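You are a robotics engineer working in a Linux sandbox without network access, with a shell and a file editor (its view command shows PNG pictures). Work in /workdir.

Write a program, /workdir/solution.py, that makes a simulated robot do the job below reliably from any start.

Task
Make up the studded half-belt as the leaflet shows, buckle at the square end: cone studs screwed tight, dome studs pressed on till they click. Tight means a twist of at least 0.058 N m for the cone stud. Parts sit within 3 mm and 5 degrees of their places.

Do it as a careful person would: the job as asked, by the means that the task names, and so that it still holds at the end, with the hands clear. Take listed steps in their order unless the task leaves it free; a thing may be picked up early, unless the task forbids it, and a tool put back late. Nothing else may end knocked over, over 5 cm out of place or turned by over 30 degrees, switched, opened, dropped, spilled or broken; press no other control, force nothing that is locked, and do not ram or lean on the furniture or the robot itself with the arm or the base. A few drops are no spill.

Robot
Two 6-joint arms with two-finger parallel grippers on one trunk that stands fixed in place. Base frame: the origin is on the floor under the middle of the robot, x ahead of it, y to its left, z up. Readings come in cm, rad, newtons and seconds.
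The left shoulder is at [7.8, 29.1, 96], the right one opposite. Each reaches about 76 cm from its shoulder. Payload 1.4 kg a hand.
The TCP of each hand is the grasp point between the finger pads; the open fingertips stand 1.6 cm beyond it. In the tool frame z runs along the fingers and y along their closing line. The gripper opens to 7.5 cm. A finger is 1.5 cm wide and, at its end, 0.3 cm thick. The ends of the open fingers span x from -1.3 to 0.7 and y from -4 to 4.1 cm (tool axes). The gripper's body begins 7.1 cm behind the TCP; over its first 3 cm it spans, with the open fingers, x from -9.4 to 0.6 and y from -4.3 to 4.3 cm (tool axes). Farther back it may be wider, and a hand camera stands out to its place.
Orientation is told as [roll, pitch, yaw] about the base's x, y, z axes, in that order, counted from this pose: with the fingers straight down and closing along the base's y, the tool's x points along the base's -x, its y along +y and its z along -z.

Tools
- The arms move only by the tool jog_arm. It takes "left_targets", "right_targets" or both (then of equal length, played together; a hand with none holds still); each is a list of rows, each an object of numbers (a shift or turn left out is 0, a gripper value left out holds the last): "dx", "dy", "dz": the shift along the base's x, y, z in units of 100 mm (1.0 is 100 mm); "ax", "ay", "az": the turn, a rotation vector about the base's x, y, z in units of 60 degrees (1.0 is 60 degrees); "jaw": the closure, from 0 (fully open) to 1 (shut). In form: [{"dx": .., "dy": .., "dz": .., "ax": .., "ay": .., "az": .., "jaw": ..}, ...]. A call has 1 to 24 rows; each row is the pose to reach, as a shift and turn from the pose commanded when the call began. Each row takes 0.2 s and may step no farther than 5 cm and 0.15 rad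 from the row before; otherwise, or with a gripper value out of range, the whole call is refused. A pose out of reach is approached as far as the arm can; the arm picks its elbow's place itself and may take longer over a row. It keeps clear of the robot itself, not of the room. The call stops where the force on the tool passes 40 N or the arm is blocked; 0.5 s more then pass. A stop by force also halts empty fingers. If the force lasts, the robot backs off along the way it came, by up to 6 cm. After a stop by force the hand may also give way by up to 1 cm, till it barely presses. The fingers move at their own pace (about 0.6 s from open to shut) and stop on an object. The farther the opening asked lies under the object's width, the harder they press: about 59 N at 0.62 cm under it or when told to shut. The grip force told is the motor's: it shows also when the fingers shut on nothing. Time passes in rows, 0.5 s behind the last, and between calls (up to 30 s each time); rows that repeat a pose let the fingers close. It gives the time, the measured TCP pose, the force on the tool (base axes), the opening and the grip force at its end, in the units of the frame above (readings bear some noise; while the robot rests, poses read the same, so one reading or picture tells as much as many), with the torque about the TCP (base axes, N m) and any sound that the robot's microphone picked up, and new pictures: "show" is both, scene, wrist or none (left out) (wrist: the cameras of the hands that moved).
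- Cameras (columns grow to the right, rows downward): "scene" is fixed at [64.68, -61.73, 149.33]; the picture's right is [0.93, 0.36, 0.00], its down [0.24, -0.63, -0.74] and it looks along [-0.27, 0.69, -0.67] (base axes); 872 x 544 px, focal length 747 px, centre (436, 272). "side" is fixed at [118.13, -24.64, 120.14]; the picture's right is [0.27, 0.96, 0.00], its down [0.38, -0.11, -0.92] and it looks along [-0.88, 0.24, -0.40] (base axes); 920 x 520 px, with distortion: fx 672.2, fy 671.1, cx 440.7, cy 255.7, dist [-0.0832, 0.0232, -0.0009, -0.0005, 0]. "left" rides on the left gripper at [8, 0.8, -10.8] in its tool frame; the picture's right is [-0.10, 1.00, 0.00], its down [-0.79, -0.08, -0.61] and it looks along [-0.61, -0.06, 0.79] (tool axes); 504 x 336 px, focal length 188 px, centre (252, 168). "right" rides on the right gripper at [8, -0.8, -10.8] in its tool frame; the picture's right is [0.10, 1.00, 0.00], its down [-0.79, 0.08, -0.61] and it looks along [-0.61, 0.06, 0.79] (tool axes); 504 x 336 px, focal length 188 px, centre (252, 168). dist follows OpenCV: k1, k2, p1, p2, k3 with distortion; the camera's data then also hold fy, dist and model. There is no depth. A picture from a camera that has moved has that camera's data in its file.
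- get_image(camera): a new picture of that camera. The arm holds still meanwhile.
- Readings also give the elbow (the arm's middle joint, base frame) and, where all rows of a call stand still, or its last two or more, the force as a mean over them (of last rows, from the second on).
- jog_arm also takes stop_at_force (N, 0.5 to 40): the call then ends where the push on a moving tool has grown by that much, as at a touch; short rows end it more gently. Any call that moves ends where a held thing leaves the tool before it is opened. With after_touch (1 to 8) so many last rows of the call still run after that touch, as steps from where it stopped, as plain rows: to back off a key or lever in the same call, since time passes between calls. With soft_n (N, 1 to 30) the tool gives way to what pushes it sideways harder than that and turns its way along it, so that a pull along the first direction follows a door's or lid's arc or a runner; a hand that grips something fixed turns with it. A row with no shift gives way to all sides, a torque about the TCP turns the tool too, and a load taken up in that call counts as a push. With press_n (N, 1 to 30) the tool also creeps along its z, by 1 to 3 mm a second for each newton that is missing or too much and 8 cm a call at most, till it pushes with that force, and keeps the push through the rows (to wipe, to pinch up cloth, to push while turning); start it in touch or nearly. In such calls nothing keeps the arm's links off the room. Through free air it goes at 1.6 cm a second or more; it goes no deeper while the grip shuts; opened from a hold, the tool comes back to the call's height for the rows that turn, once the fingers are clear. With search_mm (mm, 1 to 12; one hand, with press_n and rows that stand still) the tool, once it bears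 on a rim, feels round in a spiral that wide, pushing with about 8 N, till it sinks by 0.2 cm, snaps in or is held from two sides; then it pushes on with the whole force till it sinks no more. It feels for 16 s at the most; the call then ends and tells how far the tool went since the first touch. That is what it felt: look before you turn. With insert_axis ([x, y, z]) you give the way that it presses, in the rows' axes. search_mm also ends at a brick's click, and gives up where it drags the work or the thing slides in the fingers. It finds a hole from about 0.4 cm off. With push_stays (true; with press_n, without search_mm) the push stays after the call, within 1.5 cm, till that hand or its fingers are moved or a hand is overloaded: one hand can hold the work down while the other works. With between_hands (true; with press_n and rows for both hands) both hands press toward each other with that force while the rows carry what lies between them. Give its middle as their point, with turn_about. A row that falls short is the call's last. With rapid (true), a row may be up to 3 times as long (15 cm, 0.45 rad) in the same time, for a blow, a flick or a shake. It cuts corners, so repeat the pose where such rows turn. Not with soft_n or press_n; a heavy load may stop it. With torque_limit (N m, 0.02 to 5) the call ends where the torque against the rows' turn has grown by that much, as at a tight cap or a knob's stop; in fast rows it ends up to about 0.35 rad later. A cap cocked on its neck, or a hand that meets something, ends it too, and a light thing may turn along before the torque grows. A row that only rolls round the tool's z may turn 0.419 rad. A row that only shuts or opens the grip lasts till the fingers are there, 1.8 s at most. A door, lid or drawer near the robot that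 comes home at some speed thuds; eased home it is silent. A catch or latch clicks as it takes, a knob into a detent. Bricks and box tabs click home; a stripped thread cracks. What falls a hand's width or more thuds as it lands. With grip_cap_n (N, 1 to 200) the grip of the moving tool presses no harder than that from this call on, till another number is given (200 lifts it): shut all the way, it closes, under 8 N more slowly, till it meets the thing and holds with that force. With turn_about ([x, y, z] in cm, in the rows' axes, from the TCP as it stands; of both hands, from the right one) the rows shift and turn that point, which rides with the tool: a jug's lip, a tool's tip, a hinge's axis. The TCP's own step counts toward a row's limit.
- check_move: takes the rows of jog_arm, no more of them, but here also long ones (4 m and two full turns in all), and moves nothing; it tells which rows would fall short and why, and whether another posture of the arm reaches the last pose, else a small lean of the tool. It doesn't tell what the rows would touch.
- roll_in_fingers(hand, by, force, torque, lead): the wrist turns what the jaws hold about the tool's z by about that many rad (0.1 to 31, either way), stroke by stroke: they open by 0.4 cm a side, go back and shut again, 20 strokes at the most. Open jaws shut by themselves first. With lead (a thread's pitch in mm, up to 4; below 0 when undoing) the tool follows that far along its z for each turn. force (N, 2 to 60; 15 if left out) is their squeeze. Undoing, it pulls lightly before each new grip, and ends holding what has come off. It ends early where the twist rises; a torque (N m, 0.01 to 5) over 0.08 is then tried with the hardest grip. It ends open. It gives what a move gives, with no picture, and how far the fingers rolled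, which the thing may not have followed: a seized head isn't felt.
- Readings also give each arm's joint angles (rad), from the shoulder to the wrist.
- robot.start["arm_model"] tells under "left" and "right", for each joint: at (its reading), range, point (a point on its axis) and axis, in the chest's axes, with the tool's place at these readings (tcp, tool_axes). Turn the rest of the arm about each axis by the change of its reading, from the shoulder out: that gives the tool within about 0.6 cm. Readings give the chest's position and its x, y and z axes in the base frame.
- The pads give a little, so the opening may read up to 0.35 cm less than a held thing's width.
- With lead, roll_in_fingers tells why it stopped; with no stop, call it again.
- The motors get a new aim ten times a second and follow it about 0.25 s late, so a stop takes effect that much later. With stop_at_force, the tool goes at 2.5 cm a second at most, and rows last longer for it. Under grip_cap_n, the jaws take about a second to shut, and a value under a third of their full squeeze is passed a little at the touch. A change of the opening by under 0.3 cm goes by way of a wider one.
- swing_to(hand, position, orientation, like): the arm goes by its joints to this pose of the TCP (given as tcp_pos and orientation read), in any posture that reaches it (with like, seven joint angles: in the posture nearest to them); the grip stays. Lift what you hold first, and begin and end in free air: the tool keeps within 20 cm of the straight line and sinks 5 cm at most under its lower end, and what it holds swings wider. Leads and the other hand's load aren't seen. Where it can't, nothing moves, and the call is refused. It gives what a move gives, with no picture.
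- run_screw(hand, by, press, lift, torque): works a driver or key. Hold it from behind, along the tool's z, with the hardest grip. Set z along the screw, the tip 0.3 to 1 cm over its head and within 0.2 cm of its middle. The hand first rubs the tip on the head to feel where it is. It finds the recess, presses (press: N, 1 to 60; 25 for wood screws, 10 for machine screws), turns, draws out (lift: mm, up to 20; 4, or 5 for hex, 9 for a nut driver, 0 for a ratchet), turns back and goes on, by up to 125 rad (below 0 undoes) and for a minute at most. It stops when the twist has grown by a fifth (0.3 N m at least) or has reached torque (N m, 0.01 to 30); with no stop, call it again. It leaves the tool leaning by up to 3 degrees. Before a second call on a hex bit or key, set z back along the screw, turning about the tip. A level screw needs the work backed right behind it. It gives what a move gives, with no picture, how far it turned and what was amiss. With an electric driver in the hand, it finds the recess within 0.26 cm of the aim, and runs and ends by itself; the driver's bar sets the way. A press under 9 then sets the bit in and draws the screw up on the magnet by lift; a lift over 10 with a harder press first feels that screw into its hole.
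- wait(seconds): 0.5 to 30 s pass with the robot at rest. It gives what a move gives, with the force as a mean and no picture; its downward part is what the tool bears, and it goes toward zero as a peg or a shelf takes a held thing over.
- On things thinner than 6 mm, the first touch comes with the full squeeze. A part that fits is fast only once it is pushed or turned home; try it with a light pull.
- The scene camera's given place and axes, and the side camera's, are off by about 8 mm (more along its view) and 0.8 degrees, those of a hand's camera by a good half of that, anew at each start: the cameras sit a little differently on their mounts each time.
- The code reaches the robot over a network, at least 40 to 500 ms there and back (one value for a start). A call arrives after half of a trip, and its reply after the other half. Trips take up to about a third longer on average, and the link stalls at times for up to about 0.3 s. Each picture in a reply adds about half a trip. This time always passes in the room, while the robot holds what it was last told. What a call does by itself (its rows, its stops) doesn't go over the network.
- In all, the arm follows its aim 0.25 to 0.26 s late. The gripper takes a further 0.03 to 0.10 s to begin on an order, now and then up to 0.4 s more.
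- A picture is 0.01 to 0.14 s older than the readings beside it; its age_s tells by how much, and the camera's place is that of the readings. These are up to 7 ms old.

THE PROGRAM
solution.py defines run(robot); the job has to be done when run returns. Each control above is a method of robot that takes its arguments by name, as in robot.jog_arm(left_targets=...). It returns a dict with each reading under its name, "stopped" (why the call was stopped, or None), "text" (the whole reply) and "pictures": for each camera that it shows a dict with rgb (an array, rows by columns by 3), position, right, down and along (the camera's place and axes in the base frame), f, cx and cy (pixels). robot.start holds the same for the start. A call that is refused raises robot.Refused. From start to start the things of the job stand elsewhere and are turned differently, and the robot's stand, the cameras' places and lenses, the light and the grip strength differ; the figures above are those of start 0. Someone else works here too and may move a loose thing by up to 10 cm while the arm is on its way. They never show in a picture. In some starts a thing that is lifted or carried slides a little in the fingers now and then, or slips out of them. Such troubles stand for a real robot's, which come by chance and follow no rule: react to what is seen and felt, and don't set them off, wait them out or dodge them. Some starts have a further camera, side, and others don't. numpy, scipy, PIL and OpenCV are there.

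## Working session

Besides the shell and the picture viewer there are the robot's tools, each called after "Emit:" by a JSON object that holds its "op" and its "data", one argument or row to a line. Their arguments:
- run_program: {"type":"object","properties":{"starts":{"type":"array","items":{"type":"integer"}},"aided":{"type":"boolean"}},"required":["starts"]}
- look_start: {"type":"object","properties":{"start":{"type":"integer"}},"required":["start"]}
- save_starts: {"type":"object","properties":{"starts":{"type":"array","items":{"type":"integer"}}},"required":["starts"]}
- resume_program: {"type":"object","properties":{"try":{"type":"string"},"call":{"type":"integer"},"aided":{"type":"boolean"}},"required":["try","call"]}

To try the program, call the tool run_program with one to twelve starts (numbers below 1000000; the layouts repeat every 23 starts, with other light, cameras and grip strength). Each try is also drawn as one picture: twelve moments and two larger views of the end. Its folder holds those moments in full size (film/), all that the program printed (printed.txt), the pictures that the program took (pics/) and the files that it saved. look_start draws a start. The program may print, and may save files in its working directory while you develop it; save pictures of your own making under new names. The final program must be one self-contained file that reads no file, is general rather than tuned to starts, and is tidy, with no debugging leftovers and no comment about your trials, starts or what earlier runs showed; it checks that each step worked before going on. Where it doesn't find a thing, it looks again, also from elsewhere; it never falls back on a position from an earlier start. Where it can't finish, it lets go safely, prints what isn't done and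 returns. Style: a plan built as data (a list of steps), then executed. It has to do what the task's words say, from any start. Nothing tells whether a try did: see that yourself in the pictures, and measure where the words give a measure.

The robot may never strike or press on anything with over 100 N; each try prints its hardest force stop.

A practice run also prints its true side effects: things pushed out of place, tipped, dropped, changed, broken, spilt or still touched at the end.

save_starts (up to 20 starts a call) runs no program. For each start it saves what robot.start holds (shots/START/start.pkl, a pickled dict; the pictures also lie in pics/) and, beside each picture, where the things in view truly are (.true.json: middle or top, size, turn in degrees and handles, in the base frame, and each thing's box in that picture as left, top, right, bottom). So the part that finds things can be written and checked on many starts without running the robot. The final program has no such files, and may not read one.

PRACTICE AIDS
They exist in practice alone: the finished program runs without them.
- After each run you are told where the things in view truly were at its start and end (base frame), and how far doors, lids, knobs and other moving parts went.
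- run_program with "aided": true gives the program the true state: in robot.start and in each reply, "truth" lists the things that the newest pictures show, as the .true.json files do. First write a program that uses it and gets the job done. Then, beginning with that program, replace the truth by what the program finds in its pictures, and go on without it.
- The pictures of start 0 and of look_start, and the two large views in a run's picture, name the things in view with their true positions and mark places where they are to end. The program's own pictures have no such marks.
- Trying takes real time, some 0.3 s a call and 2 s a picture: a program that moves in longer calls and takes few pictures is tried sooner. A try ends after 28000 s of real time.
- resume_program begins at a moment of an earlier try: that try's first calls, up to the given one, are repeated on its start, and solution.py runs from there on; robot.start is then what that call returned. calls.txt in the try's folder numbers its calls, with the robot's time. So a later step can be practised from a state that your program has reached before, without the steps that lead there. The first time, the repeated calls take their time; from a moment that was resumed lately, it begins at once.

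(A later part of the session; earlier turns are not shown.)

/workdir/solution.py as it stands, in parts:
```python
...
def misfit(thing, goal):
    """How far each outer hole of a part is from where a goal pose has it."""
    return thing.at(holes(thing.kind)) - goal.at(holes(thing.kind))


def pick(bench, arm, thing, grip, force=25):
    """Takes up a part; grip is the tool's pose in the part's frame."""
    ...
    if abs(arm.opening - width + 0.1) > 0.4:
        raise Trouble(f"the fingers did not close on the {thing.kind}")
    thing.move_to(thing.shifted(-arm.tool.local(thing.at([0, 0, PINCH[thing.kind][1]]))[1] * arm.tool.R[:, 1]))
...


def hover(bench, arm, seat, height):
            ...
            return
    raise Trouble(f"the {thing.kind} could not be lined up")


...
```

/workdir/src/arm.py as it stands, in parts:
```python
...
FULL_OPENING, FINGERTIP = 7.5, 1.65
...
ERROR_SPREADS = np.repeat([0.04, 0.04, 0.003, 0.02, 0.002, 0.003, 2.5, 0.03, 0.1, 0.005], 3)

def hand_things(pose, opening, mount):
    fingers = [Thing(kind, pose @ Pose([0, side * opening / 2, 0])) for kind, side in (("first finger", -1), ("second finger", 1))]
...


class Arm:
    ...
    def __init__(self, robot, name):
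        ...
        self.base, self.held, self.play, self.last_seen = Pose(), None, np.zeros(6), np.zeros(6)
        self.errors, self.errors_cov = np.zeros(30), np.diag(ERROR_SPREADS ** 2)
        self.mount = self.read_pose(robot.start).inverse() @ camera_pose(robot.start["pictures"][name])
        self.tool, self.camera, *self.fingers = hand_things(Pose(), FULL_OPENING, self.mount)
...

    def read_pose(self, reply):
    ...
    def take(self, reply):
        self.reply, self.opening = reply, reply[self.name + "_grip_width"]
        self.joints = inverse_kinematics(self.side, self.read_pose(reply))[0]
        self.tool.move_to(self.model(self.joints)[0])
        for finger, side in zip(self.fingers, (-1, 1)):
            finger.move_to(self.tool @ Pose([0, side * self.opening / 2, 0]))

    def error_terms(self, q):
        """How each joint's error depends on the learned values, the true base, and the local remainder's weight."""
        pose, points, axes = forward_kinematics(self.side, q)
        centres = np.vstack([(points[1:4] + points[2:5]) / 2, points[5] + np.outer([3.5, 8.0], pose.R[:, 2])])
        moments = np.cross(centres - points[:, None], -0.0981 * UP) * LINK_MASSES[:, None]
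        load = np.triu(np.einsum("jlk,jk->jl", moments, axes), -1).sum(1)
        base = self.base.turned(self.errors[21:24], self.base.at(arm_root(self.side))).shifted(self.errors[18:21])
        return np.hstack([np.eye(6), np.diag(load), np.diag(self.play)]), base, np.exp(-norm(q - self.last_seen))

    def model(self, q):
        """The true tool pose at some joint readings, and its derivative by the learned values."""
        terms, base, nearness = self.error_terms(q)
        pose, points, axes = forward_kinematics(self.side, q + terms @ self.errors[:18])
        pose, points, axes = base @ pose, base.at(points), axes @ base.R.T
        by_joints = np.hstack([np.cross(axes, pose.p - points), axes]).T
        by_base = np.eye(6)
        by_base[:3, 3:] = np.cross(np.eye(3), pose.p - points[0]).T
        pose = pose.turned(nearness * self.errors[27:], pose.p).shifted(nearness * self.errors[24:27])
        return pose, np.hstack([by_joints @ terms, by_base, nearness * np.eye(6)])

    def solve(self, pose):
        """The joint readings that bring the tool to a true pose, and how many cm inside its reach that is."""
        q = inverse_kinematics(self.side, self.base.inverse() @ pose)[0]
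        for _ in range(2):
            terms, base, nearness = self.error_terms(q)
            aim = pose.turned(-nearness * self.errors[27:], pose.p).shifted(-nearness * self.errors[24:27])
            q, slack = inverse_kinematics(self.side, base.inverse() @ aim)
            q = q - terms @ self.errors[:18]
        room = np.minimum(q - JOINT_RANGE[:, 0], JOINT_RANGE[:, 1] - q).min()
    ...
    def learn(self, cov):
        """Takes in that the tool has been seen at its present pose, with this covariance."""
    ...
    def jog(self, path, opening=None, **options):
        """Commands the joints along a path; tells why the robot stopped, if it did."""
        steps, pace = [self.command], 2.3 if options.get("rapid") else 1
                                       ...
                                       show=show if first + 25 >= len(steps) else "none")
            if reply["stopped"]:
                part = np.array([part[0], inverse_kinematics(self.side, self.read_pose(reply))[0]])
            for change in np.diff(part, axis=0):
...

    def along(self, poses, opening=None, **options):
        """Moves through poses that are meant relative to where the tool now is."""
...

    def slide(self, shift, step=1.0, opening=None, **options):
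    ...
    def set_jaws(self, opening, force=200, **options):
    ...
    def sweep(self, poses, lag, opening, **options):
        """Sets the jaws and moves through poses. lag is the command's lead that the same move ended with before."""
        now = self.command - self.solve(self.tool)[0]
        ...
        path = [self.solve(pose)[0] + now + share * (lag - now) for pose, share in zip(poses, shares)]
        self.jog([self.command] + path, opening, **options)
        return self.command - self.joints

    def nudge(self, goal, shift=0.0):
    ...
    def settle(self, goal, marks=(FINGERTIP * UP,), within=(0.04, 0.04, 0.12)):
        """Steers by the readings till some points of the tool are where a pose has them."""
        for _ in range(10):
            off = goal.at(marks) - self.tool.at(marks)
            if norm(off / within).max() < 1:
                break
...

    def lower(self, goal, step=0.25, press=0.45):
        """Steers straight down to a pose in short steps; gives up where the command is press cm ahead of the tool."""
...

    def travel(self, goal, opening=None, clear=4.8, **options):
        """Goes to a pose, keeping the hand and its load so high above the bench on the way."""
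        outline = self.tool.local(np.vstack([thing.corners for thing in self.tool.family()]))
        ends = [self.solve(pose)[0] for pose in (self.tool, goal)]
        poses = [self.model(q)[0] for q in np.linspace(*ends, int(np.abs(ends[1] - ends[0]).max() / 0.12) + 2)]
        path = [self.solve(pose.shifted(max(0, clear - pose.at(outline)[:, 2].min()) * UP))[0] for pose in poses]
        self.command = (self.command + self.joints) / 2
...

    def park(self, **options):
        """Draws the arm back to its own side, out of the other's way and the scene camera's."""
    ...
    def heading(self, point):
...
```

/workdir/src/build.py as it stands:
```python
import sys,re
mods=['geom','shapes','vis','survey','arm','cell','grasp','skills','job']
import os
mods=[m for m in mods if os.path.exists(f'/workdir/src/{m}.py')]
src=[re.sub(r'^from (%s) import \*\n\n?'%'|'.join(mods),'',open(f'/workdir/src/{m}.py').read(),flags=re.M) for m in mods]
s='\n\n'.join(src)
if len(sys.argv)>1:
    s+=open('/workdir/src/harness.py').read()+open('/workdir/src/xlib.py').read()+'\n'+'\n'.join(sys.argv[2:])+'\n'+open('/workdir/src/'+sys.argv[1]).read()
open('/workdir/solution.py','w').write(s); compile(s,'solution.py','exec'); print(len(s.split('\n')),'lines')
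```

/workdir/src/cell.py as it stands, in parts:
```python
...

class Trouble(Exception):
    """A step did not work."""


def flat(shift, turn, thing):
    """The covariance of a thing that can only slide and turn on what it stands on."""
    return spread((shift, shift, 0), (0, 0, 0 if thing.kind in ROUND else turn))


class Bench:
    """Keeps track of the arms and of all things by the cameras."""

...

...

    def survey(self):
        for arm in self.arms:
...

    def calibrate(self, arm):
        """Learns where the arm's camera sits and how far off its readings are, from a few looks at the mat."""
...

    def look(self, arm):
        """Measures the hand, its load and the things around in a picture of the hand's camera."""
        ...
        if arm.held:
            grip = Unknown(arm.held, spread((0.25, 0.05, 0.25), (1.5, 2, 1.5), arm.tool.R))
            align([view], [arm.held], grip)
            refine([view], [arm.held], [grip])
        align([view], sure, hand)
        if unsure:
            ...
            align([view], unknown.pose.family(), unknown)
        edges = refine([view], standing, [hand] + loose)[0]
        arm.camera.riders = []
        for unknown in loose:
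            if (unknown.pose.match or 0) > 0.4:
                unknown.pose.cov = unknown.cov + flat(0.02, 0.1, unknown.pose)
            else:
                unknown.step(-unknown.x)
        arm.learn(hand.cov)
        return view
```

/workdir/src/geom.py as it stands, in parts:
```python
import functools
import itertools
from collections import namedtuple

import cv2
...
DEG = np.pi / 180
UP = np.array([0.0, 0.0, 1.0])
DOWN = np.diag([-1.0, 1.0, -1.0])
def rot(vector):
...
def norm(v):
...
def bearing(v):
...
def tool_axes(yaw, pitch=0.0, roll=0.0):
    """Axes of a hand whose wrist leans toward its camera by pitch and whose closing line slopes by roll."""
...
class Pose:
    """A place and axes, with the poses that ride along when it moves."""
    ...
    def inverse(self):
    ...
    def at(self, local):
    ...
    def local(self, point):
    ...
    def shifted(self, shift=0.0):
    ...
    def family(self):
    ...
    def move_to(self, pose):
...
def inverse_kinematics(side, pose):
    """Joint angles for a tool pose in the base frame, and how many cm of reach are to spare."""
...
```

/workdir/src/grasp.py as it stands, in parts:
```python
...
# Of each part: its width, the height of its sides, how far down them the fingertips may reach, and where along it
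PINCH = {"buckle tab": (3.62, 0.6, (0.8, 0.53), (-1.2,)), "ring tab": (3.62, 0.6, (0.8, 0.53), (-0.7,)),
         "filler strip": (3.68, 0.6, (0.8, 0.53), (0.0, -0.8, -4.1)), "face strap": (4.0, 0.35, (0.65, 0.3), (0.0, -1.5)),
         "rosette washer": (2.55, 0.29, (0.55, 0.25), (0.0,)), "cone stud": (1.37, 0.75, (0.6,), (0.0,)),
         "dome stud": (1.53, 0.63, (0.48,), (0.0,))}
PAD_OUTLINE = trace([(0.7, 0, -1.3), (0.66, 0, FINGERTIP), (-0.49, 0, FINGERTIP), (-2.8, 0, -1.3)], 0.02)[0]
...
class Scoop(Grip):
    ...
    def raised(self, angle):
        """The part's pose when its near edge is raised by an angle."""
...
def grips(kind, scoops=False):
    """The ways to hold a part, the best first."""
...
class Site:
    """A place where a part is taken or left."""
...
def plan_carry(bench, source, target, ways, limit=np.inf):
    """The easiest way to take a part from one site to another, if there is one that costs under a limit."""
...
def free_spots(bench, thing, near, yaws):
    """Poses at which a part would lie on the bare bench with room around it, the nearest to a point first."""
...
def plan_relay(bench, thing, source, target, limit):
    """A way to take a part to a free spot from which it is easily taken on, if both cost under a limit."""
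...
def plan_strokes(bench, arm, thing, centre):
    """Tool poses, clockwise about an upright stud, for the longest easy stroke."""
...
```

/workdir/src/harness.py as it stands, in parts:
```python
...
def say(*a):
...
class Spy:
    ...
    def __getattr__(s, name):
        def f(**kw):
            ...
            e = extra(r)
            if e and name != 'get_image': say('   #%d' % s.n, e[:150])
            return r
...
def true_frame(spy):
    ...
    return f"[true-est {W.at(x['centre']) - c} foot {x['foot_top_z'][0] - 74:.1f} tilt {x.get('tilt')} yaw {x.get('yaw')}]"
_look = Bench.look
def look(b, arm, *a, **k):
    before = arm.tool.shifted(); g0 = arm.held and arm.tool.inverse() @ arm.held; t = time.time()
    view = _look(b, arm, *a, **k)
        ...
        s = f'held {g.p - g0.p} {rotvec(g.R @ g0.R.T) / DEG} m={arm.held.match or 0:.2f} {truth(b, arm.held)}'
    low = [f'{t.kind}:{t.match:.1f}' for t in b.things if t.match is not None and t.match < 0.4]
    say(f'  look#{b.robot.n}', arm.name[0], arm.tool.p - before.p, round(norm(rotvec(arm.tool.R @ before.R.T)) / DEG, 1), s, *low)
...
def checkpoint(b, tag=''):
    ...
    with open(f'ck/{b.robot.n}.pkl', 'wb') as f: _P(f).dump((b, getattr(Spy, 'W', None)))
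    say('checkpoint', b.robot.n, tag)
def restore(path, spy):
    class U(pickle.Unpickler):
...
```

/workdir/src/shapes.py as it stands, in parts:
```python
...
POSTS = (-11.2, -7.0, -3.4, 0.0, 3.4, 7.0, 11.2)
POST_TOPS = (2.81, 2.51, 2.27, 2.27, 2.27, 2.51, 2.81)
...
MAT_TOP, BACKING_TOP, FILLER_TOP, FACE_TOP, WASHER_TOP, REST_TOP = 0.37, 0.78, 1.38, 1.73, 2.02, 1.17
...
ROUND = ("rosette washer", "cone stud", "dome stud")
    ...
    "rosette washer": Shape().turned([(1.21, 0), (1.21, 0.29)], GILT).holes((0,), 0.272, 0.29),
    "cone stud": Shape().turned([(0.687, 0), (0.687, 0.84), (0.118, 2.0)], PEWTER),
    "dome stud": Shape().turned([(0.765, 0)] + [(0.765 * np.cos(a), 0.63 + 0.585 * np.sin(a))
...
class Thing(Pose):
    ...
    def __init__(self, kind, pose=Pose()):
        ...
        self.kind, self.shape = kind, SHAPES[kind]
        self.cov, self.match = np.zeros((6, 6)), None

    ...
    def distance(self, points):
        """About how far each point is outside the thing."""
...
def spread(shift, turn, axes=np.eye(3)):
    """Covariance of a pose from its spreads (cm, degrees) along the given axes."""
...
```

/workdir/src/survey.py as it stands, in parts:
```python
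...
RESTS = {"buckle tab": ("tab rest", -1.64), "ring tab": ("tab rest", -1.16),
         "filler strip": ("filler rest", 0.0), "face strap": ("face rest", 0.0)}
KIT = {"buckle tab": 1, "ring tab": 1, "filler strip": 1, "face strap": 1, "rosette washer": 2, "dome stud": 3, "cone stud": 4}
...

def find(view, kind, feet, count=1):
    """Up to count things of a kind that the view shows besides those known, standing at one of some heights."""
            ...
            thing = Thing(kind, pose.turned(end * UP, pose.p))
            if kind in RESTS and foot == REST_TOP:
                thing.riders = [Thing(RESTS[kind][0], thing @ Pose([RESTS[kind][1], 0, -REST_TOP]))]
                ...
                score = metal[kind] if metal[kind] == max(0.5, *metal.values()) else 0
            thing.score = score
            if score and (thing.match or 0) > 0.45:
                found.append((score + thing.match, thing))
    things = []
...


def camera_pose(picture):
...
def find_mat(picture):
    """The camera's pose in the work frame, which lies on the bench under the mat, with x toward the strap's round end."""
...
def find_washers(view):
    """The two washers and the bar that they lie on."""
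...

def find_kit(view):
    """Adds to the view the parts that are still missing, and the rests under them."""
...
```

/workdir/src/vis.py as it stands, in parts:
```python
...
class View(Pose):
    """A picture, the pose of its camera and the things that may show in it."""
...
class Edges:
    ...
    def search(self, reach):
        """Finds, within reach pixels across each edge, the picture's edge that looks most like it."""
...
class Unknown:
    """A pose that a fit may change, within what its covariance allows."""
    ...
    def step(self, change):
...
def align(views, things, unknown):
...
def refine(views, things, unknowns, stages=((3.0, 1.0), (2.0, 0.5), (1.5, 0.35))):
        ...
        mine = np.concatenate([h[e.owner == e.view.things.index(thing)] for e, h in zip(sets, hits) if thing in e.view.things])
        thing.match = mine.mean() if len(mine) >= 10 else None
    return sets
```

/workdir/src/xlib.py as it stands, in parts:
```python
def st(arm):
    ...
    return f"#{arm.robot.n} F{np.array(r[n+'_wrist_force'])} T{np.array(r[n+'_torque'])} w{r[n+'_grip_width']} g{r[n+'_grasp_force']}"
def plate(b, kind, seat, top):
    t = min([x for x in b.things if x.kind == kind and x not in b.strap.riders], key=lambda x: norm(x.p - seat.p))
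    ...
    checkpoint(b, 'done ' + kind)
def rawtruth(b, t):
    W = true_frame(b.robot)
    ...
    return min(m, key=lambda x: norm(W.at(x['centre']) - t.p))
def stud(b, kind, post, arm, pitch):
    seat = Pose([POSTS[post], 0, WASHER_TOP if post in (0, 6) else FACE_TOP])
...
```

```bash
cd /workdir/src && python - <<'EOF'
s=open('arm.py').read()
s=s.replace('''def hand_things(''','''class Trouble(Exception):
    """A step did not work."""


def hand_things(''')
s=s.replace('''        self.errors, self.errors_cov = np.zeros(30), np.diag(ERROR_SPREADS ** 2)
''','''        self.errors, self.errors_cov, self.clicked = np.zeros(30), np.diag(ERROR_SPREADS ** 2), False
''')
a=s.index('            if reply["stopped"]:\n                part'); b=s.index('    def along(')
s=s[:a]+'''            joints = inverse_kinematics(self.side, self.read_pose(reply))[0]
            way = [] if reply["stopped"] else part[1:-1] + joints - part[-1]
            for change in np.diff([self.joints, *way, joints], axis=0):
                self.play = np.clip(self.play + change / 0.004, -1, 1)
            self.command = joints if reply["stopped"] else part[-1]
            self.clicked |= bool(re.search("heard:.*(snap|click)", reply["text"]))
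            self.take(reply)
            if self.held and self.opening < self.held_width - 0.25 and (self.opening < 0.15 or reply["stopped"]):
                raise Trouble(f"the {self.release().kind} slipped out of the fingers")
            if reply["stopped"] and "torque" not in reply["stopped"]:
                raise Trouble(reply["stopped"])
            if reply["stopped"]:
                return True
        return False

    def hold(self, thing):
        self.held, self.held_width = thing, self.opening
        self.tool.riders.append(thing)

    def release(self):
        thing, self.held = self.held, None
        self.tool.riders.remove(thing)
        return thing

    def placing(self, pose):
        """The tool pose that gives the held part a pose."""
        return pose @ self.held.inverse() @ self.tool

    def lowest(self, pose):
        """How high the lowest point of the hand and its load would be at a tool pose."""
        return min((pose @ self.tool.inverse()).at(thing.corners)[:, 2].min() for thing in self.tool.family())

'''+s[b:]
s=s.replace('"""Commands the joints along a path; tells why the robot stopped, if it did."""','"""Commands the joints along a path; tells whether a torque limit stopped it."""')
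s=s.replace('''        self.jog([self.command] + path, opening, **options)
        return self.command - self.joints
''','''        stopped = self.jog([self.command] + path, opening, **options)
        if not stopped:
            lag[:] = self.command - self.joints
        return stopped
''').replace("lag is the command's lead that the same move ended with before.","lag keeps the command's lead at the end for the next such move.")
s=s.replace('''        for _ in range(10):
            off = goal.at(marks) - self.tool.at(marks)
            if norm(off / within).max() < 1:''','''        for attempt in range(10):
            off = goal.at(marks) - self.tool.at(marks)
            if norm(off / within).max() < 1 + 0.12 * attempt:''')
s=s.replace('''        outline = self.tool.local(np.vstack([thing.corners for thing in self.tool.family()]))
''','').replace("clear - pose.at(outline)[:, 2].min()","clear - self.lowest(pose)")
open('arm.py','w').write(s)
s=open('geom.py').read()
s=s.replace("import itertools\n","import itertools\nimport re\n")
open('geom.py','w').write(s)
s=open('shapes.py').read()
s=s.replace("[(0.687, 0), (0.687, 0.84), (0.118, 2.0)]","[(0.675, 0), (0.675, 0.84), (0.11, 2.0)]")
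open('shapes.py','w').write(s)

s=open('survey.py').read()
s=s.replace("            thing.score = score\n","")
s=s.replace("found.append((score + thing.match, thing))","found.append((score + thing.match - min(abs(support(thing, known) - foot), 0.3), thing))")
s=s.replace('''def find(view, kind''','''def support(thing, others):
    """The height of the highest of some other things under a thing."""
    body = thing.at(thing.shape.solids[0].corners) * [1, 1, 0]
    under = np.vstack([body.mean(0) + share * (body - body.mean(0)) for share in np.linspace(0.1, 0.9, 7)])
    heights = np.arange(0.03, 3, 0.1)
    points = under + heights[:, None, None] * UP
    return max([0.0] + [height + 0.05 for other in others + thing.riders if other is not thing and other.distance(thing.p) < 13
                        for height in heights[(other.distance(points) < 0).any(1)]])


def find(view, kind''')
a=s.index('def find_kit')
s=s[:a]+'''def find_kit(view, astray):
    """Adds to the view the missing parts and the rests under them. Kinds that have gone astray may lie on anything."""
    for kind, count in KIT.items():
        missing, found = count - sum(thing.kind == kind for thing in view.things), []
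        if missing == 2 and kind == "rosette washer" and all(thing.kind != "washer rest" for thing in view.things):
            found = find_washers(view)
        if missing and not found and (kind in astray or kind != "rosette washer"):
            feet = (0, MAT_TOP, BACKING_TOP, REST_TOP, FACE_TOP, 2.5) if kind in astray else [REST_TOP * (kind in RESTS)]
            found = find(view, kind, feet, missing)
        for thing in found:
            for member in thing.family():
                member.cov = flat(0.15, 1, member)
            view.things, thing.riders = view.things + thing.family(), []
'''
s=s.replace("if kind in RESTS and foot == REST_TOP:","if kind in RESTS and foot == REST_TOP and support(thing, known) == 0:")
open('survey.py','w').write(s)
open('shapes.py','a').write('''

def flat(shift, turn, thing):
    """The covariance of a thing that can only slide and turn on what it stands on."""
    return spread((shift, shift, 0), (0, 0, 0 if thing.kind in ROUND else turn))
''')

s=open('cell.py').read()
a=s.index('class Trouble'); b=s.index('class Bench')
s=s[:a]+s[b:]
a=s.index('    def survey('); b=s.index('    def calibrate')
s=s[:a]+'''    def loose(self, kind):
        return [thing for thing in self.things if thing.kind == kind and thing not in self.strap.riders]

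    def make_way(self, working=None):
        for arm in self.arms:
            if arm is not working:
                arm.park()

    def survey(self, astray=()):
        """Looks over the bench with the scene camera; forgets what is no longer where it was and finds what is missing."""
        self.make_way()
        picture = self.picture("scene")
        pose = self.scene or find_mat(picture)
        if pose is None:
            raise Trouble("the mat is not to be seen")
        if self.scene is None:
            base = pose @ camera_pose(picture).inverse()
            for arm in self.arms:
                arm.base = Pose(base.inverse().p, rot(-base.yaw * UP)).inverse()
                arm.take(arm.reply)
        self.scene = view = View(picture, pose, self.things)
        for thing in [self.strap] + [thing for thing in self.things[2:] if thing not in self.strap.riders]:
            if not any(track(view, thing, flat(*reach, thing)) for reach in ((0.05, 0.3), (0.7, 4), (2.5, 12))):
                self.forget(thing)
        find_kit(view, astray)
        self.things = view.things

    def forget(self, thing):
        if thing is not self.strap:
            self.things.remove(thing)
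            self.strap.riders = [rider for rider in self.strap.riders if rider is not thing]

'''+s[b:]
s=s.replace('''            grip = Unknown(arm.held, spread((0.25, 0.05, 0.25), (1.5, 2, 1.5), arm.tool.R))
            align([view], [arm.held], grip)
            refine([view], [arm.held], [grip])
''','''            self.measure_load(arm, view)
''')
s=s.replace('''    def look(self, arm):''','''    def measure_load(self, arm, view):
        """Measures how the held part sits. How far off a small part is shows badly, so that is kept unless it has slid."""
        thing, before = arm.held, arm.held.shifted()
        for wide in (1, 4):
            if track(view, thing, spread(np.array([0.2, 0.04, 0.2]) * wide, np.array([1.5, 2, 1.5]) * wide, arm.tool.R), 0.55):
                break
        sight = (thing.p - view.p) / norm(thing.p - view.p)
        if thing.kind in ROUND and norm(np.cross(thing.p - before.p, sight)) < 0.1:
            thing.move_to(thing.shifted((before.p - thing.p) @ sight * sight))

    def look(self, arm):''')
s=s.replace('''        edges = refine([view], standing, [hand] + loose)[0]
        arm.camera.riders = []
        for unknown in loose:
            if (unknown.pose.match or 0) > 0.4:
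''','''        refine([view], standing, [hand] + loose)
        arm.camera.riders = []
        located = matching(standing) > 0.35
        for unknown in loose:
            if located and matching(unknown.pose.family()) > 0.4:
''').replace('''        arm.learn(hand.cov)
''','''        if not located:
            arm.take(arm.reply)
            raise Trouble("the hand's camera does not show what it should")
        arm.learn(hand.cov)
''')
open('cell.py','w').write(s)

s=open('vis.py').read()
s=s.replace('''        thing.match = mine.mean() if len(mine) >= 10 else None
    return sets
''','''        thing.match, thing.shown = mine.sum() / max(len(mine), 10), len(mine)


def matching(things):
    """The share of some things' edge points that the last fit found in its pictures."""
    return sum(thing.match * thing.shown for thing in things) / max(sum(thing.shown for thing in things), 1)


def track(view, thing, cov, least=0.45):
    """Fits a thing near where it is thought to be; leaves it there if the picture does not bear the fit out."""
    before, unknown = thing.shifted(), Unknown(thing, cov)
    align([view], thing.family(), unknown)
    refine([view], thing.family(), [unknown])
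    if matching(thing.family()) < least:
        thing.move_to(before)
    return matching(thing.family()) >= least
''')
open('vis.py','w').write(s)
s=open('shapes.py').read()
s=s.replace("self.cov, self.match = np.zeros((6, 6)), None","self.cov, self.match, self.shown = np.zeros((6, 6)), 0.0, 0")
open('shapes.py','w').write(s)
import re
s=open('survey.py').read()
s=s.replace("(thing.match or 0)","thing.match").replace("match or 0","match")
open('survey.py','w').write(s)
s=open('harness.py').read()
s=s.replace("if t.match is not None and t.match < 0.4]","if t.shown > 15 and t.match < 0.3]")
open('harness.py','w').write(s)
EOF
cat > skills.py <<'EOF'
from grasp import *

# ---------------------------------------------------------------- handling the parts

OUTER_HOLES = {"buckle tab": 2.1, "ring tab": 2.1, "filler strip": 3.4, "face strap": 11.2}
CARRY_GRIP, FULL_GRIP = 25, 200  # N
SEATED_TWIST, TIGHT_TWIST = 0.05, 0.11  # N m; the second is well over the 0.058 asked for
THREAD_PITCH = 0.08


def holes(kind):
    return np.outer([-1, 1], [OUTER_HOLES.get(kind, 0), 0, 0])


def misfit(thing, goal):
    """How far each outer hole of a part is from where a goal pose has it."""
    return thing.at(holes(thing.kind)) - goal.at(holes(thing.kind))


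def close_in(bench, arm, thing, grip, shift=0.0):
    """Brings the open fingers to a grip on a thing, by sight."""
    bench.make_way(arm)
    arm.travel((thing @ grip).shifted(shift + 2.5 * UP), grip.opening, show="wrist")
    bench.expect(arm, thing, 0.3, 2)
    for _ in range(3):
        goal = (thing @ grip).shifted(shift)
        arm.settle(goal.shifted((arm.tool.p - goal.p) * UP), within=0.35)
        arm.lower(goal.shifted(0.25 * UP), 1.4, 0.8)
        arm.settle(goal, within=(0.12, 0.12, 0.06))
        bench.expect(arm, thing, 0.1, 1)
        off = arm.tool.at(FINGERTIP * UP) - (thing @ grip).at(FINGERTIP * UP) - shift
        if norm(off / [0.25, 0.25, 0.12]) < 1:
            return
    if norm(off) > 0.35:
        raise Trouble(f"the fingers did not get to the {thing.kind}")


def take_up(bench, thing, carry):
    arm, grip, scoop = carry.arm, carry.grip, isinstance(carry.grip, Scoop)
    thing.move_to(carry.start)
    close_in(bench, arm, thing, grip, -1.5 * thing.R @ grip.inward if scoop else 0.0)
    if scoop:
        arm.slide((thing @ grip).p - arm.tool.p, 0.4)
        arm.settle(thing @ grip, within=0.12)
        arm.along(edge_arc(arm, thing, grip, 0, grip.slope - 0.8 / grip.span))
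        thing.move_to(thing @ grip.raised(grip.slope))
    arm.set_jaws(0, CARRY_GRIP)
    if abs(arm.opening - grip.width + 0.1) > 0.35:
        arm.set_jaws(grip.opening)
        raise Trouble(f"the fingers did not close on the {thing.kind}")
    middle = thing.at([grip.point[0], 0, PINCH[thing.kind][1] / 2])
    thing.move_to(thing.shifted(-arm.tool.local(middle)[1] * arm.tool.R[:, 1]))
    arm.hold(thing)
    arm.slide(1.2 * UP, 0.5)


def edge_arc(arm, lying, scoop, first, last):
    """Tool poses that follow a part's near edge while it tilts about its far edge from one angle to another."""
    edge = [(lying @ scoop.raised(angle)).at(-scoop.span / 2 * scoop.inward) for angle in np.linspace(first, last, 7)]
    return [arm.tool.shifted(point - edge[0]) for point in edge[1:]]


def set_down(bench, carry):
    """Lays the held part on a free spot of the bench."""
    arm, grip, scoop = carry.arm, carry.grip, isinstance(carry.grip, Scoop)
    landing = carry.end @ grip.raised(grip.slope) if scoop else carry.end
    arm.travel(arm.placing(landing).shifted(2.5 * UP), show="wrist")
    bench.look(arm)
    goal = arm.placing(landing)
    arm.lower(goal.shifted((0.03 - arm.lowest(goal)) * UP), 0.5, 0.7)
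    thing = arm.release()
    thing.move_to(carry.end)
    thing.cov = flat(0.4, 3, thing)
    arm.set_jaws(grip.opening)
    if scoop:
        arm.along(edge_arc(arm, thing, grip, grip.slope - 0.8 / grip.span, np.arcsin(REST_TOP / grip.span)))
        arm.slide(-2 * thing.R @ grip.inward, 0.4)
    arm.slide(3 * UP, show="wrist")
    bench.expect(arm, thing)


def line_up(bench, arm, place):
    """Steers the held part to a pose in the backing strap's frame."""
    thing = arm.held
    for attempt in range(6):
        arm.settle(arm.placing(bench.strap @ place), arm.tool.local(thing.at(holes(thing.kind))))
        bench.expect(arm, bench.strap)
        if norm(misfit(thing, bench.strap @ place) / [0.07, 0.07, 0.25]).max() < 1 + 0.2 * attempt:
            return
    raise Trouble(f"the {thing.kind} could not be lined up")


def thread_on(bench, arm, seat):
    """Lowers the held part over its posts as far as the fingers let it go."""
    thing = arm.held
    top = max(top for x, top in zip(POSTS, POST_TOPS) if abs(x - seat.p[0]) < OUTER_HOLES.get(thing.kind, 0) + 1)
    above = seat.shifted((top + 0.3 - seat.p[2]) * UP)
    arm.travel(arm.placing(bench.strap @ above).shifted(0.8 * UP), show="wrist")
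    bench.expect(arm, bench.strap, 0.1, 0.5)
    for offset in (0, 0.12, -0.12, 0.25, -0.25):
        aside = offset * rot(bearing(bench.strap.local(arm.camera.p) - seat.p) * UP)[:, 0]
        line_up(bench, arm, above.shifted(aside))
        goal = arm.placing(bench.strap @ seat.shifted(aside))
        arm.clicked = False
        ahead = arm.lower(goal.shifted(max(0, seat.p[2] + 0.1 - arm.lowest(goal, arm.fingers)) * UP))
        bench.expect(arm, bench.strap, 0.1, 0.5)
        sunk = top - thing.at(holes(thing.kind))[:, 2].max()
        say('    sunk', sunk, 'ahead', ahead, *misfit(thing, bench.strap @ seat), st(arm))
        if arm.clicked or sunk > (0.14 if "stud" in thing.kind else 0.22):
            return
        arm.slide((0.6 + ahead) * UP, 0.3)
    raise Trouble(f"the {thing.kind} would not go over its posts")


def press_home(arm):
    """Presses the held dome stud down till it clicks."""
    for _ in range(9):
        if arm.clicked:
            arm.slide(-0.2 * UP)
            return
        arm.slide(-0.2 * UP)
    arm.slide(3 * UP, 0.5)
    raise Trouble("the dome stud did not click")


def start_thread(arm):
    """Gives the held cone stud a first turn, so that it stays on its post."""
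    poses = [arm.tool.turned(-angle * DEG * UP, arm.held.p) for angle in range(6, 61, 6)]
    arm.along(list(itertools.takewhile(lambda pose: arm.solve(pose)[1] > 0.8, poses)))


def put_on(bench, kind, seat):
    """Fetches a part and puts it on its posts; gives the part."""
    thing = bench.choose(kind, bench.strap.at(seat.p))
    for _ in range(3):
        source, target = Site(bench, thing, thing), Site(bench, thing, (bench.strap @ seat).shifted(1.15 * UP))
        carry = plan_carry(bench, source, target, grips(kind))
        limit = carry.cost - 2 if carry else 40
        relay = limit > 4 and plan_relay(bench, thing, source, target, limit)
        if not relay:
            break
        take_up(bench, thing, relay)
        set_down(bench, relay)
    if relay or not carry:
        raise Trouble(f"no hand can take the {kind} to its place")
    arm, seat = carry.arm, bench.strap.inverse() @ carry.end.shifted(-1.15 * UP)
    take_up(bench, thing, carry)
    thread_on(bench, arm, seat)
    if kind == "dome stud":
        press_home(arm)
    if kind == "cone stud":
        start_thread(arm)
        seat = seat.shifted(0.5 * UP)
    arm.ease_off()
    bench.fix(arm.release(), seat)
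    arm.set_jaws(carry.grip.opening)
    arm.slide(2.5 * UP, show="wrist")
    bench.check_seat(arm, thing, seat)
    return thing


def screw_tight(bench, thing, seat):
    """Turns a cone stud down stroke by stroke, pressing on it so that the belt cannot turn along."""
    plans = [(*plan_strokes(bench, arm, thing, bench.strap.at(seat.p) + 0.2 * UP), arm) for arm in bench.arms]
    _, grip, yaws, arm = max(plans, key=lambda plan: plan[0] + 2 * (norm(plan[3].tool.p - thing.p) < 8))
    if grip is None:
        raise Trouble("no hand can turn the cone stud")
    yaw = yaws[len(yaws) // 2]
    thing.move_to(Pose(thing.p, rot(yaw * UP)))
    close_in(bench, arm, thing, grip)
    lags, turned, seated = np.tile(arm.command - arm.joints, (2, 1)), 0.0, False

    def poses(angles, lift=0.0):
        height = max(thing.p[2] - THREAD_PITCH * turned / (2 * np.pi), seat.p[2] + 0.15) + lift
        return [Pose([*thing.p[:2], height], rot(angle * UP)) @ grip for angle in angles]

    for stroke in itertools.count(1):
        if turned > 9 * 2 * np.pi or stroke > 90:
            raise Trouble("the cone stud does not get tight")
        middle, half = np.mean(yaws), min(np.ptp(yaws) / 2, 27 * DEG if seated else np.inf)
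        way = np.linspace(middle + half, middle - half, int(2 * half / ((3 if seated else 15) * DEG)) + 2)
        back = np.linspace(yaw, way[0], int(abs(yaw - way[0]) / (15 * DEG)) + 2)
        arm.sweep(poses(back[1:], 0.2) + poses(back[-1:]), lags[0], grip.opening, rapid=True)
        if seated or stroke % 6 == 0:
            bench.expect(arm, bench.strap, 0.2, 1)
            arm.settle(poses(way[:1])[0], within=0.1)
        stopped = arm.sweep(poses(way, -0.5) + poses(way[-1:]), lags[1], 0, grip_cap_n=FULL_GRIP if seated else CARRY_GRIP,
                            rapid=not seated, torque_limit=TIGHT_TWIST if seated else SEATED_TWIST)
        yaw = middle + (Pose(R=rot(-middle * UP)) @ arm.tool @ grip.inverse()).yaw
        turned += way[0] - yaw
        say('    stroke', stroke, seated, stopped, (way[0] - yaw) / DEG, turned / 2 / np.pi, arm.tool.p - poses([yaw])[0].p, st(arm))
        if stopped and seated:
            break
        seated = stopped or turned > 6.6 * 2 * np.pi and not seated
    arm.set_jaws(grip.opening)
    arm.slide(3 * UP, show="wrist")
    bench.check_seat(arm, thing, seat, 0.2)
EOF
cat > job.py <<'EOF'
from skills import *

# ---------------------------------------------------------------- the job

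Step = namedtuple("Step", "part x z yaw screwed", defaults=(0.0, False))
ATTEMPTS = 5


def leaflet():
    """The steps in their order. x runs along the backing strap from its square end to its round end."""
    return [Step("buckle tab", -9.1, BACKING_TOP),
            Step("filler strip", 0.0, BACKING_TOP),
            Step("ring tab", 9.1, BACKING_TOP, np.pi),
            Step("face strap", 0.0, FILLER_TOP),
            *(Step("rosette washer", x, FACE_TOP) for x in (-11.2, 11.2)),
            *(Step("cone stud", x, WASHER_TOP if abs(x) > 10 else FACE_TOP, screwed=True) for x in (11.2, 7.0, -7.0, -11.2)),
            *(Step("dome stud", x, FACE_TOP) for x in (3.4, 0.0, -3.4))]


def carry_out(bench, step):
    seat = Pose([step.x, 0, step.z], rot(step.yaw * UP))
    thing = bench.seated(step.part, seat) or put_on(bench, step.part, seat)
    if step.screwed:
        screw_tight(bench, thing, seat)


def prepare(bench):
    bench.survey()
    for arm in bench.arms[::-1]:
        bench.make_way(arm)
        bench.calibrate(arm)


def empty_hands(bench):
    """Lays down whatever is still held on a free spot of the bench."""
    for arm in bench.arms:
        if thing := arm.held:
            spot = next(free_spots(bench, thing, thing.p + 0.2 * (arm.root - thing.p), thing.yaw + np.array([0, 0.4, -0.4])), thing)
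            goal = arm.tool.turned((spot.yaw - thing.yaw) * UP, thing.p).shifted(spot.p - thing.p)
            goal = goal.shifted(-arm.lowest(goal) * UP)
            arm.travel(goal.shifted(3.5 * UP))
            arm.lower(goal, 0.5, 0.7)
            arm.release().move_to(spot)
        arm.set_jaws(min(arm.opening + 1.2, FULL_OPENING))


def persist(bench, action, kinds=()):
    """Tries an action till it works; in between, frees the hands and looks where everything is."""
    for attempt in range(ATTEMPTS):
        try:
            if attempt:
                empty_hands(bench)
                bench.survey(kinds)
            return action()
        except (Trouble, bench.robot.Refused) as trouble:
            print("Trouble:", trouble)
    raise Trouble("giving up")


def run(robot):
    bench, plan = Bench(robot), leaflet()
    try:
        persist(bench, lambda: prepare(bench))
        while plan:
            persist(bench, lambda: carry_out(bench, plan[0]), [plan[0].part])
            plan.pop(0)
    except Trouble:
        with contextlib.suppress(Trouble, robot.Refused):
            empty_hands(bench)
    bench.make_way()
    print("Not done: " + ", ".join(step.part for step in plan) if plan else "The half-belt is made up.")
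EOF
python - <<'EOF'
s=open('/workdir/src/geom.py').read()
s=s.replace("import functools","import contextlib\nimport functools")
open('/workdir/src/geom.py','w').write(s)
s=open('/workdir/src/arm.py').read()
s=s.replace('''    def lowest(self, pose):
        """How high the lowest point of the hand and its load would be at a tool pose."""
        return min((pose @ self.tool.inverse()).at(thing.corners)[:, 2].min() for thing in self.tool.family())
''','''    def lowest(self, pose, parts=()):
        """How high the lowest point of some parts, or of the whole hand and its load, would be at a tool pose."""
        return min((pose @ self.tool.inverse()).at(thing.corners)[:, 2].min() for thing in parts or self.tool.family())
''')
s=s.replace('''    def travel(''','''    def ease_off(self):
        """Rises till the hand hardly presses any more."""
        for _ in range(4):
            if (push := self.reply[self.name + "_wrist_force"][2]) > 2.5:
                self.slide(push / 20 * UP)

    def travel(''')
open('/workdir/src/arm.py','w').write(s)
s=open('/workdir/src/cell.py').read()
s+='''
    def expect(self, arm, thing, shift=0.0, turn=0.0):
        """Looks for a thing that may have slid by about so many cm and turned by so many degrees."""
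        mover = self.strap if thing in self.strap.riders else thing
        mover.cov = mover.cov + flat(shift, turn, mover)
        view = self.look(arm)
        if matching(thing.family()) < 0.42:
            raise Trouble(f"the {thing.kind} is not where it should be")
        return view

    def choose(self, kind, near):
        """The nearest loose part of a kind. If none is known, the hands' cameras search the bench."""
        for arm, x, y in itertools.product(self.arms, (-16, 16), (-12, 10)):
            spot = Pose([x, y, 16], tool_axes(arm.heading([x, y, 0]), 10 * DEG))
            spot = spot.shifted(spot.R[:, 0] * [1, 1, 0] * max(4, norm((spot.p - arm.root)[:2]) - 48))
            if not self.loose(kind) and arm.solve(spot)[1] > 1:
                self.make_way(arm)
                arm.travel(spot, FULL_OPENING, show="wrist")
                view = self.look(arm)
                known = len(view.things)
                find_kit(view, [kind])
                self.things += view.things[known:]
        if not self.loose(kind):
            raise Trouble(f"no {kind} is to be found")
        return min(self.loose(kind), key=lambda thing: norm(thing.p - near))

    def fix(self, thing, seat):
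        """Notes that a part now rides on the backing strap."""
        thing.move_to(self.strap @ seat)
        thing.cov = np.zeros((6, 6))
        self.strap.riders.append(thing)

    def seated(self, kind, seat):
        return next((thing for thing in self.strap.riders if thing.kind == kind and norm(thing.p - self.strap.at(seat.p)) < 1), None)

    def check_seat(self, arm, thing, seat, within=0.28):
        """Makes sure that a part lies where it belongs on the backing strap."""
        thing.move_to(self.strap @ seat)
        view = self.expect(arm, self.strap, 0.2, 1)
        found = track(view, thing, spread((0.04, 0.04, 0.25), 0 if thing.kind in ROUND else (2, 2, 0.5)))
        say('    seat', thing.kind, thing.match, thing.p - self.strap.at(seat.p), thing.tilt / DEG, 'strap', self.strap.p, self.strap.yaw / DEG)
        if not found or norm(thing.p - self.strap.at(seat.p)) > within or thing.tilt > 4 * DEG:
            self.forget(thing)
            raise Trouble(f"the {thing.kind} does not sit in its place")
        thing.move_to(self.strap @ seat)
'''
open('/workdir/src/cell.py','w').write(s)
s=open('/workdir/src/xlib.py').read()
a=s.index('def plate'); b=s.index('def rawtruth'); c=s.index('def stud')
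s=s[:a]+s[b:c]+'''
T0 = time.time()
def print(*a): say('!!', *a); sys.stdout.write(' '.join(map(str, a)) + '\\n')
_take_up = take_up
def take_up(b, thing, c):
    y, r, p = Rotation.from_matrix(c.grip.R @ DOWN).as_euler('ZXY') / DEG
    say(f'  take {type(c.grip).__name__} {c.arm.name} cost {c.cost:.1f} pitch {-p:.0f} roll {r:.0f} at {c.grip.point} from {thing.p} to {c.end.p} spare {c.arm.solve(c.start @ c.grip)[1]:.1f} {c.arm.solve(c.end @ c.grip)[1]:.1f}')
    _take_up(b, thing, c); say('   got', st(c.arm))
_carry_out = carry_out
def carry_out(b, step):
    say(f'== {step.part} {step.x} #{b.robot.n} t={b.robot.log[-1][3].get("t") if b.robot.log else 0} real={time.time() - T0:.0f}'); checkpoint(b)
    _carry_out(b, step)
_run = run
_Bench = Bench
def whole(robot, ck=None, steps=None):
    global leaflet, prepare
    spy = Spy(robot, ck[1] if ck else 0)
    if spy.truth and not ck: true_frame(spy)
    if steps is not None:
        plan = [leaflet()[i] for i in steps]; leaflet = lambda: plan
    if ck:
        b = restore(f'/workdir/runs/{ck[0]}/ck/{ck[1]}.pkl', spy)
        Bench.__init__ = lambda s, r: vars(s).update(vars(b)); prepare = lambda b: None
    try: _run(spy)
    except Exception: say(traceback.format_exc())
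    say(f'end real={time.time() - T0:.0f}')
    pickle.dump((spy.log, LOOKS), open('log.pkl', 'wb'))
'''
open('/workdir/src/xlib.py','w').write(s)
s=open('/workdir/src/harness.py').read()
s=s.replace("    say('checkpoint', b.robot.n, tag)\n","")
s=s.replace("_look = Bench.look\n","_look = Bench.look\nLOOKS = []\n")
s=s.replace("    s = ''\n","    s = ''; LOOKS.append((b.robot.n, arm.name, arm.joints, arm.play, before.p, before.R, arm.tool.p, arm.tool.R, arm.errors, arm.base.p, arm.base.R))\n")
s=s.replace("say('   #%d' % s.n, e[:150])","say('   #%d' % s.n, e[:110])")
open('/workdir/src/harness.py','w').write(s)
EOF
cat > xw.py <<'EOF'
def run(robot):
    whole(robot, globals().get('CK'), globals().get('STEPS'))
EOF
python build.py xw.py
```

```text
1599 lines
```

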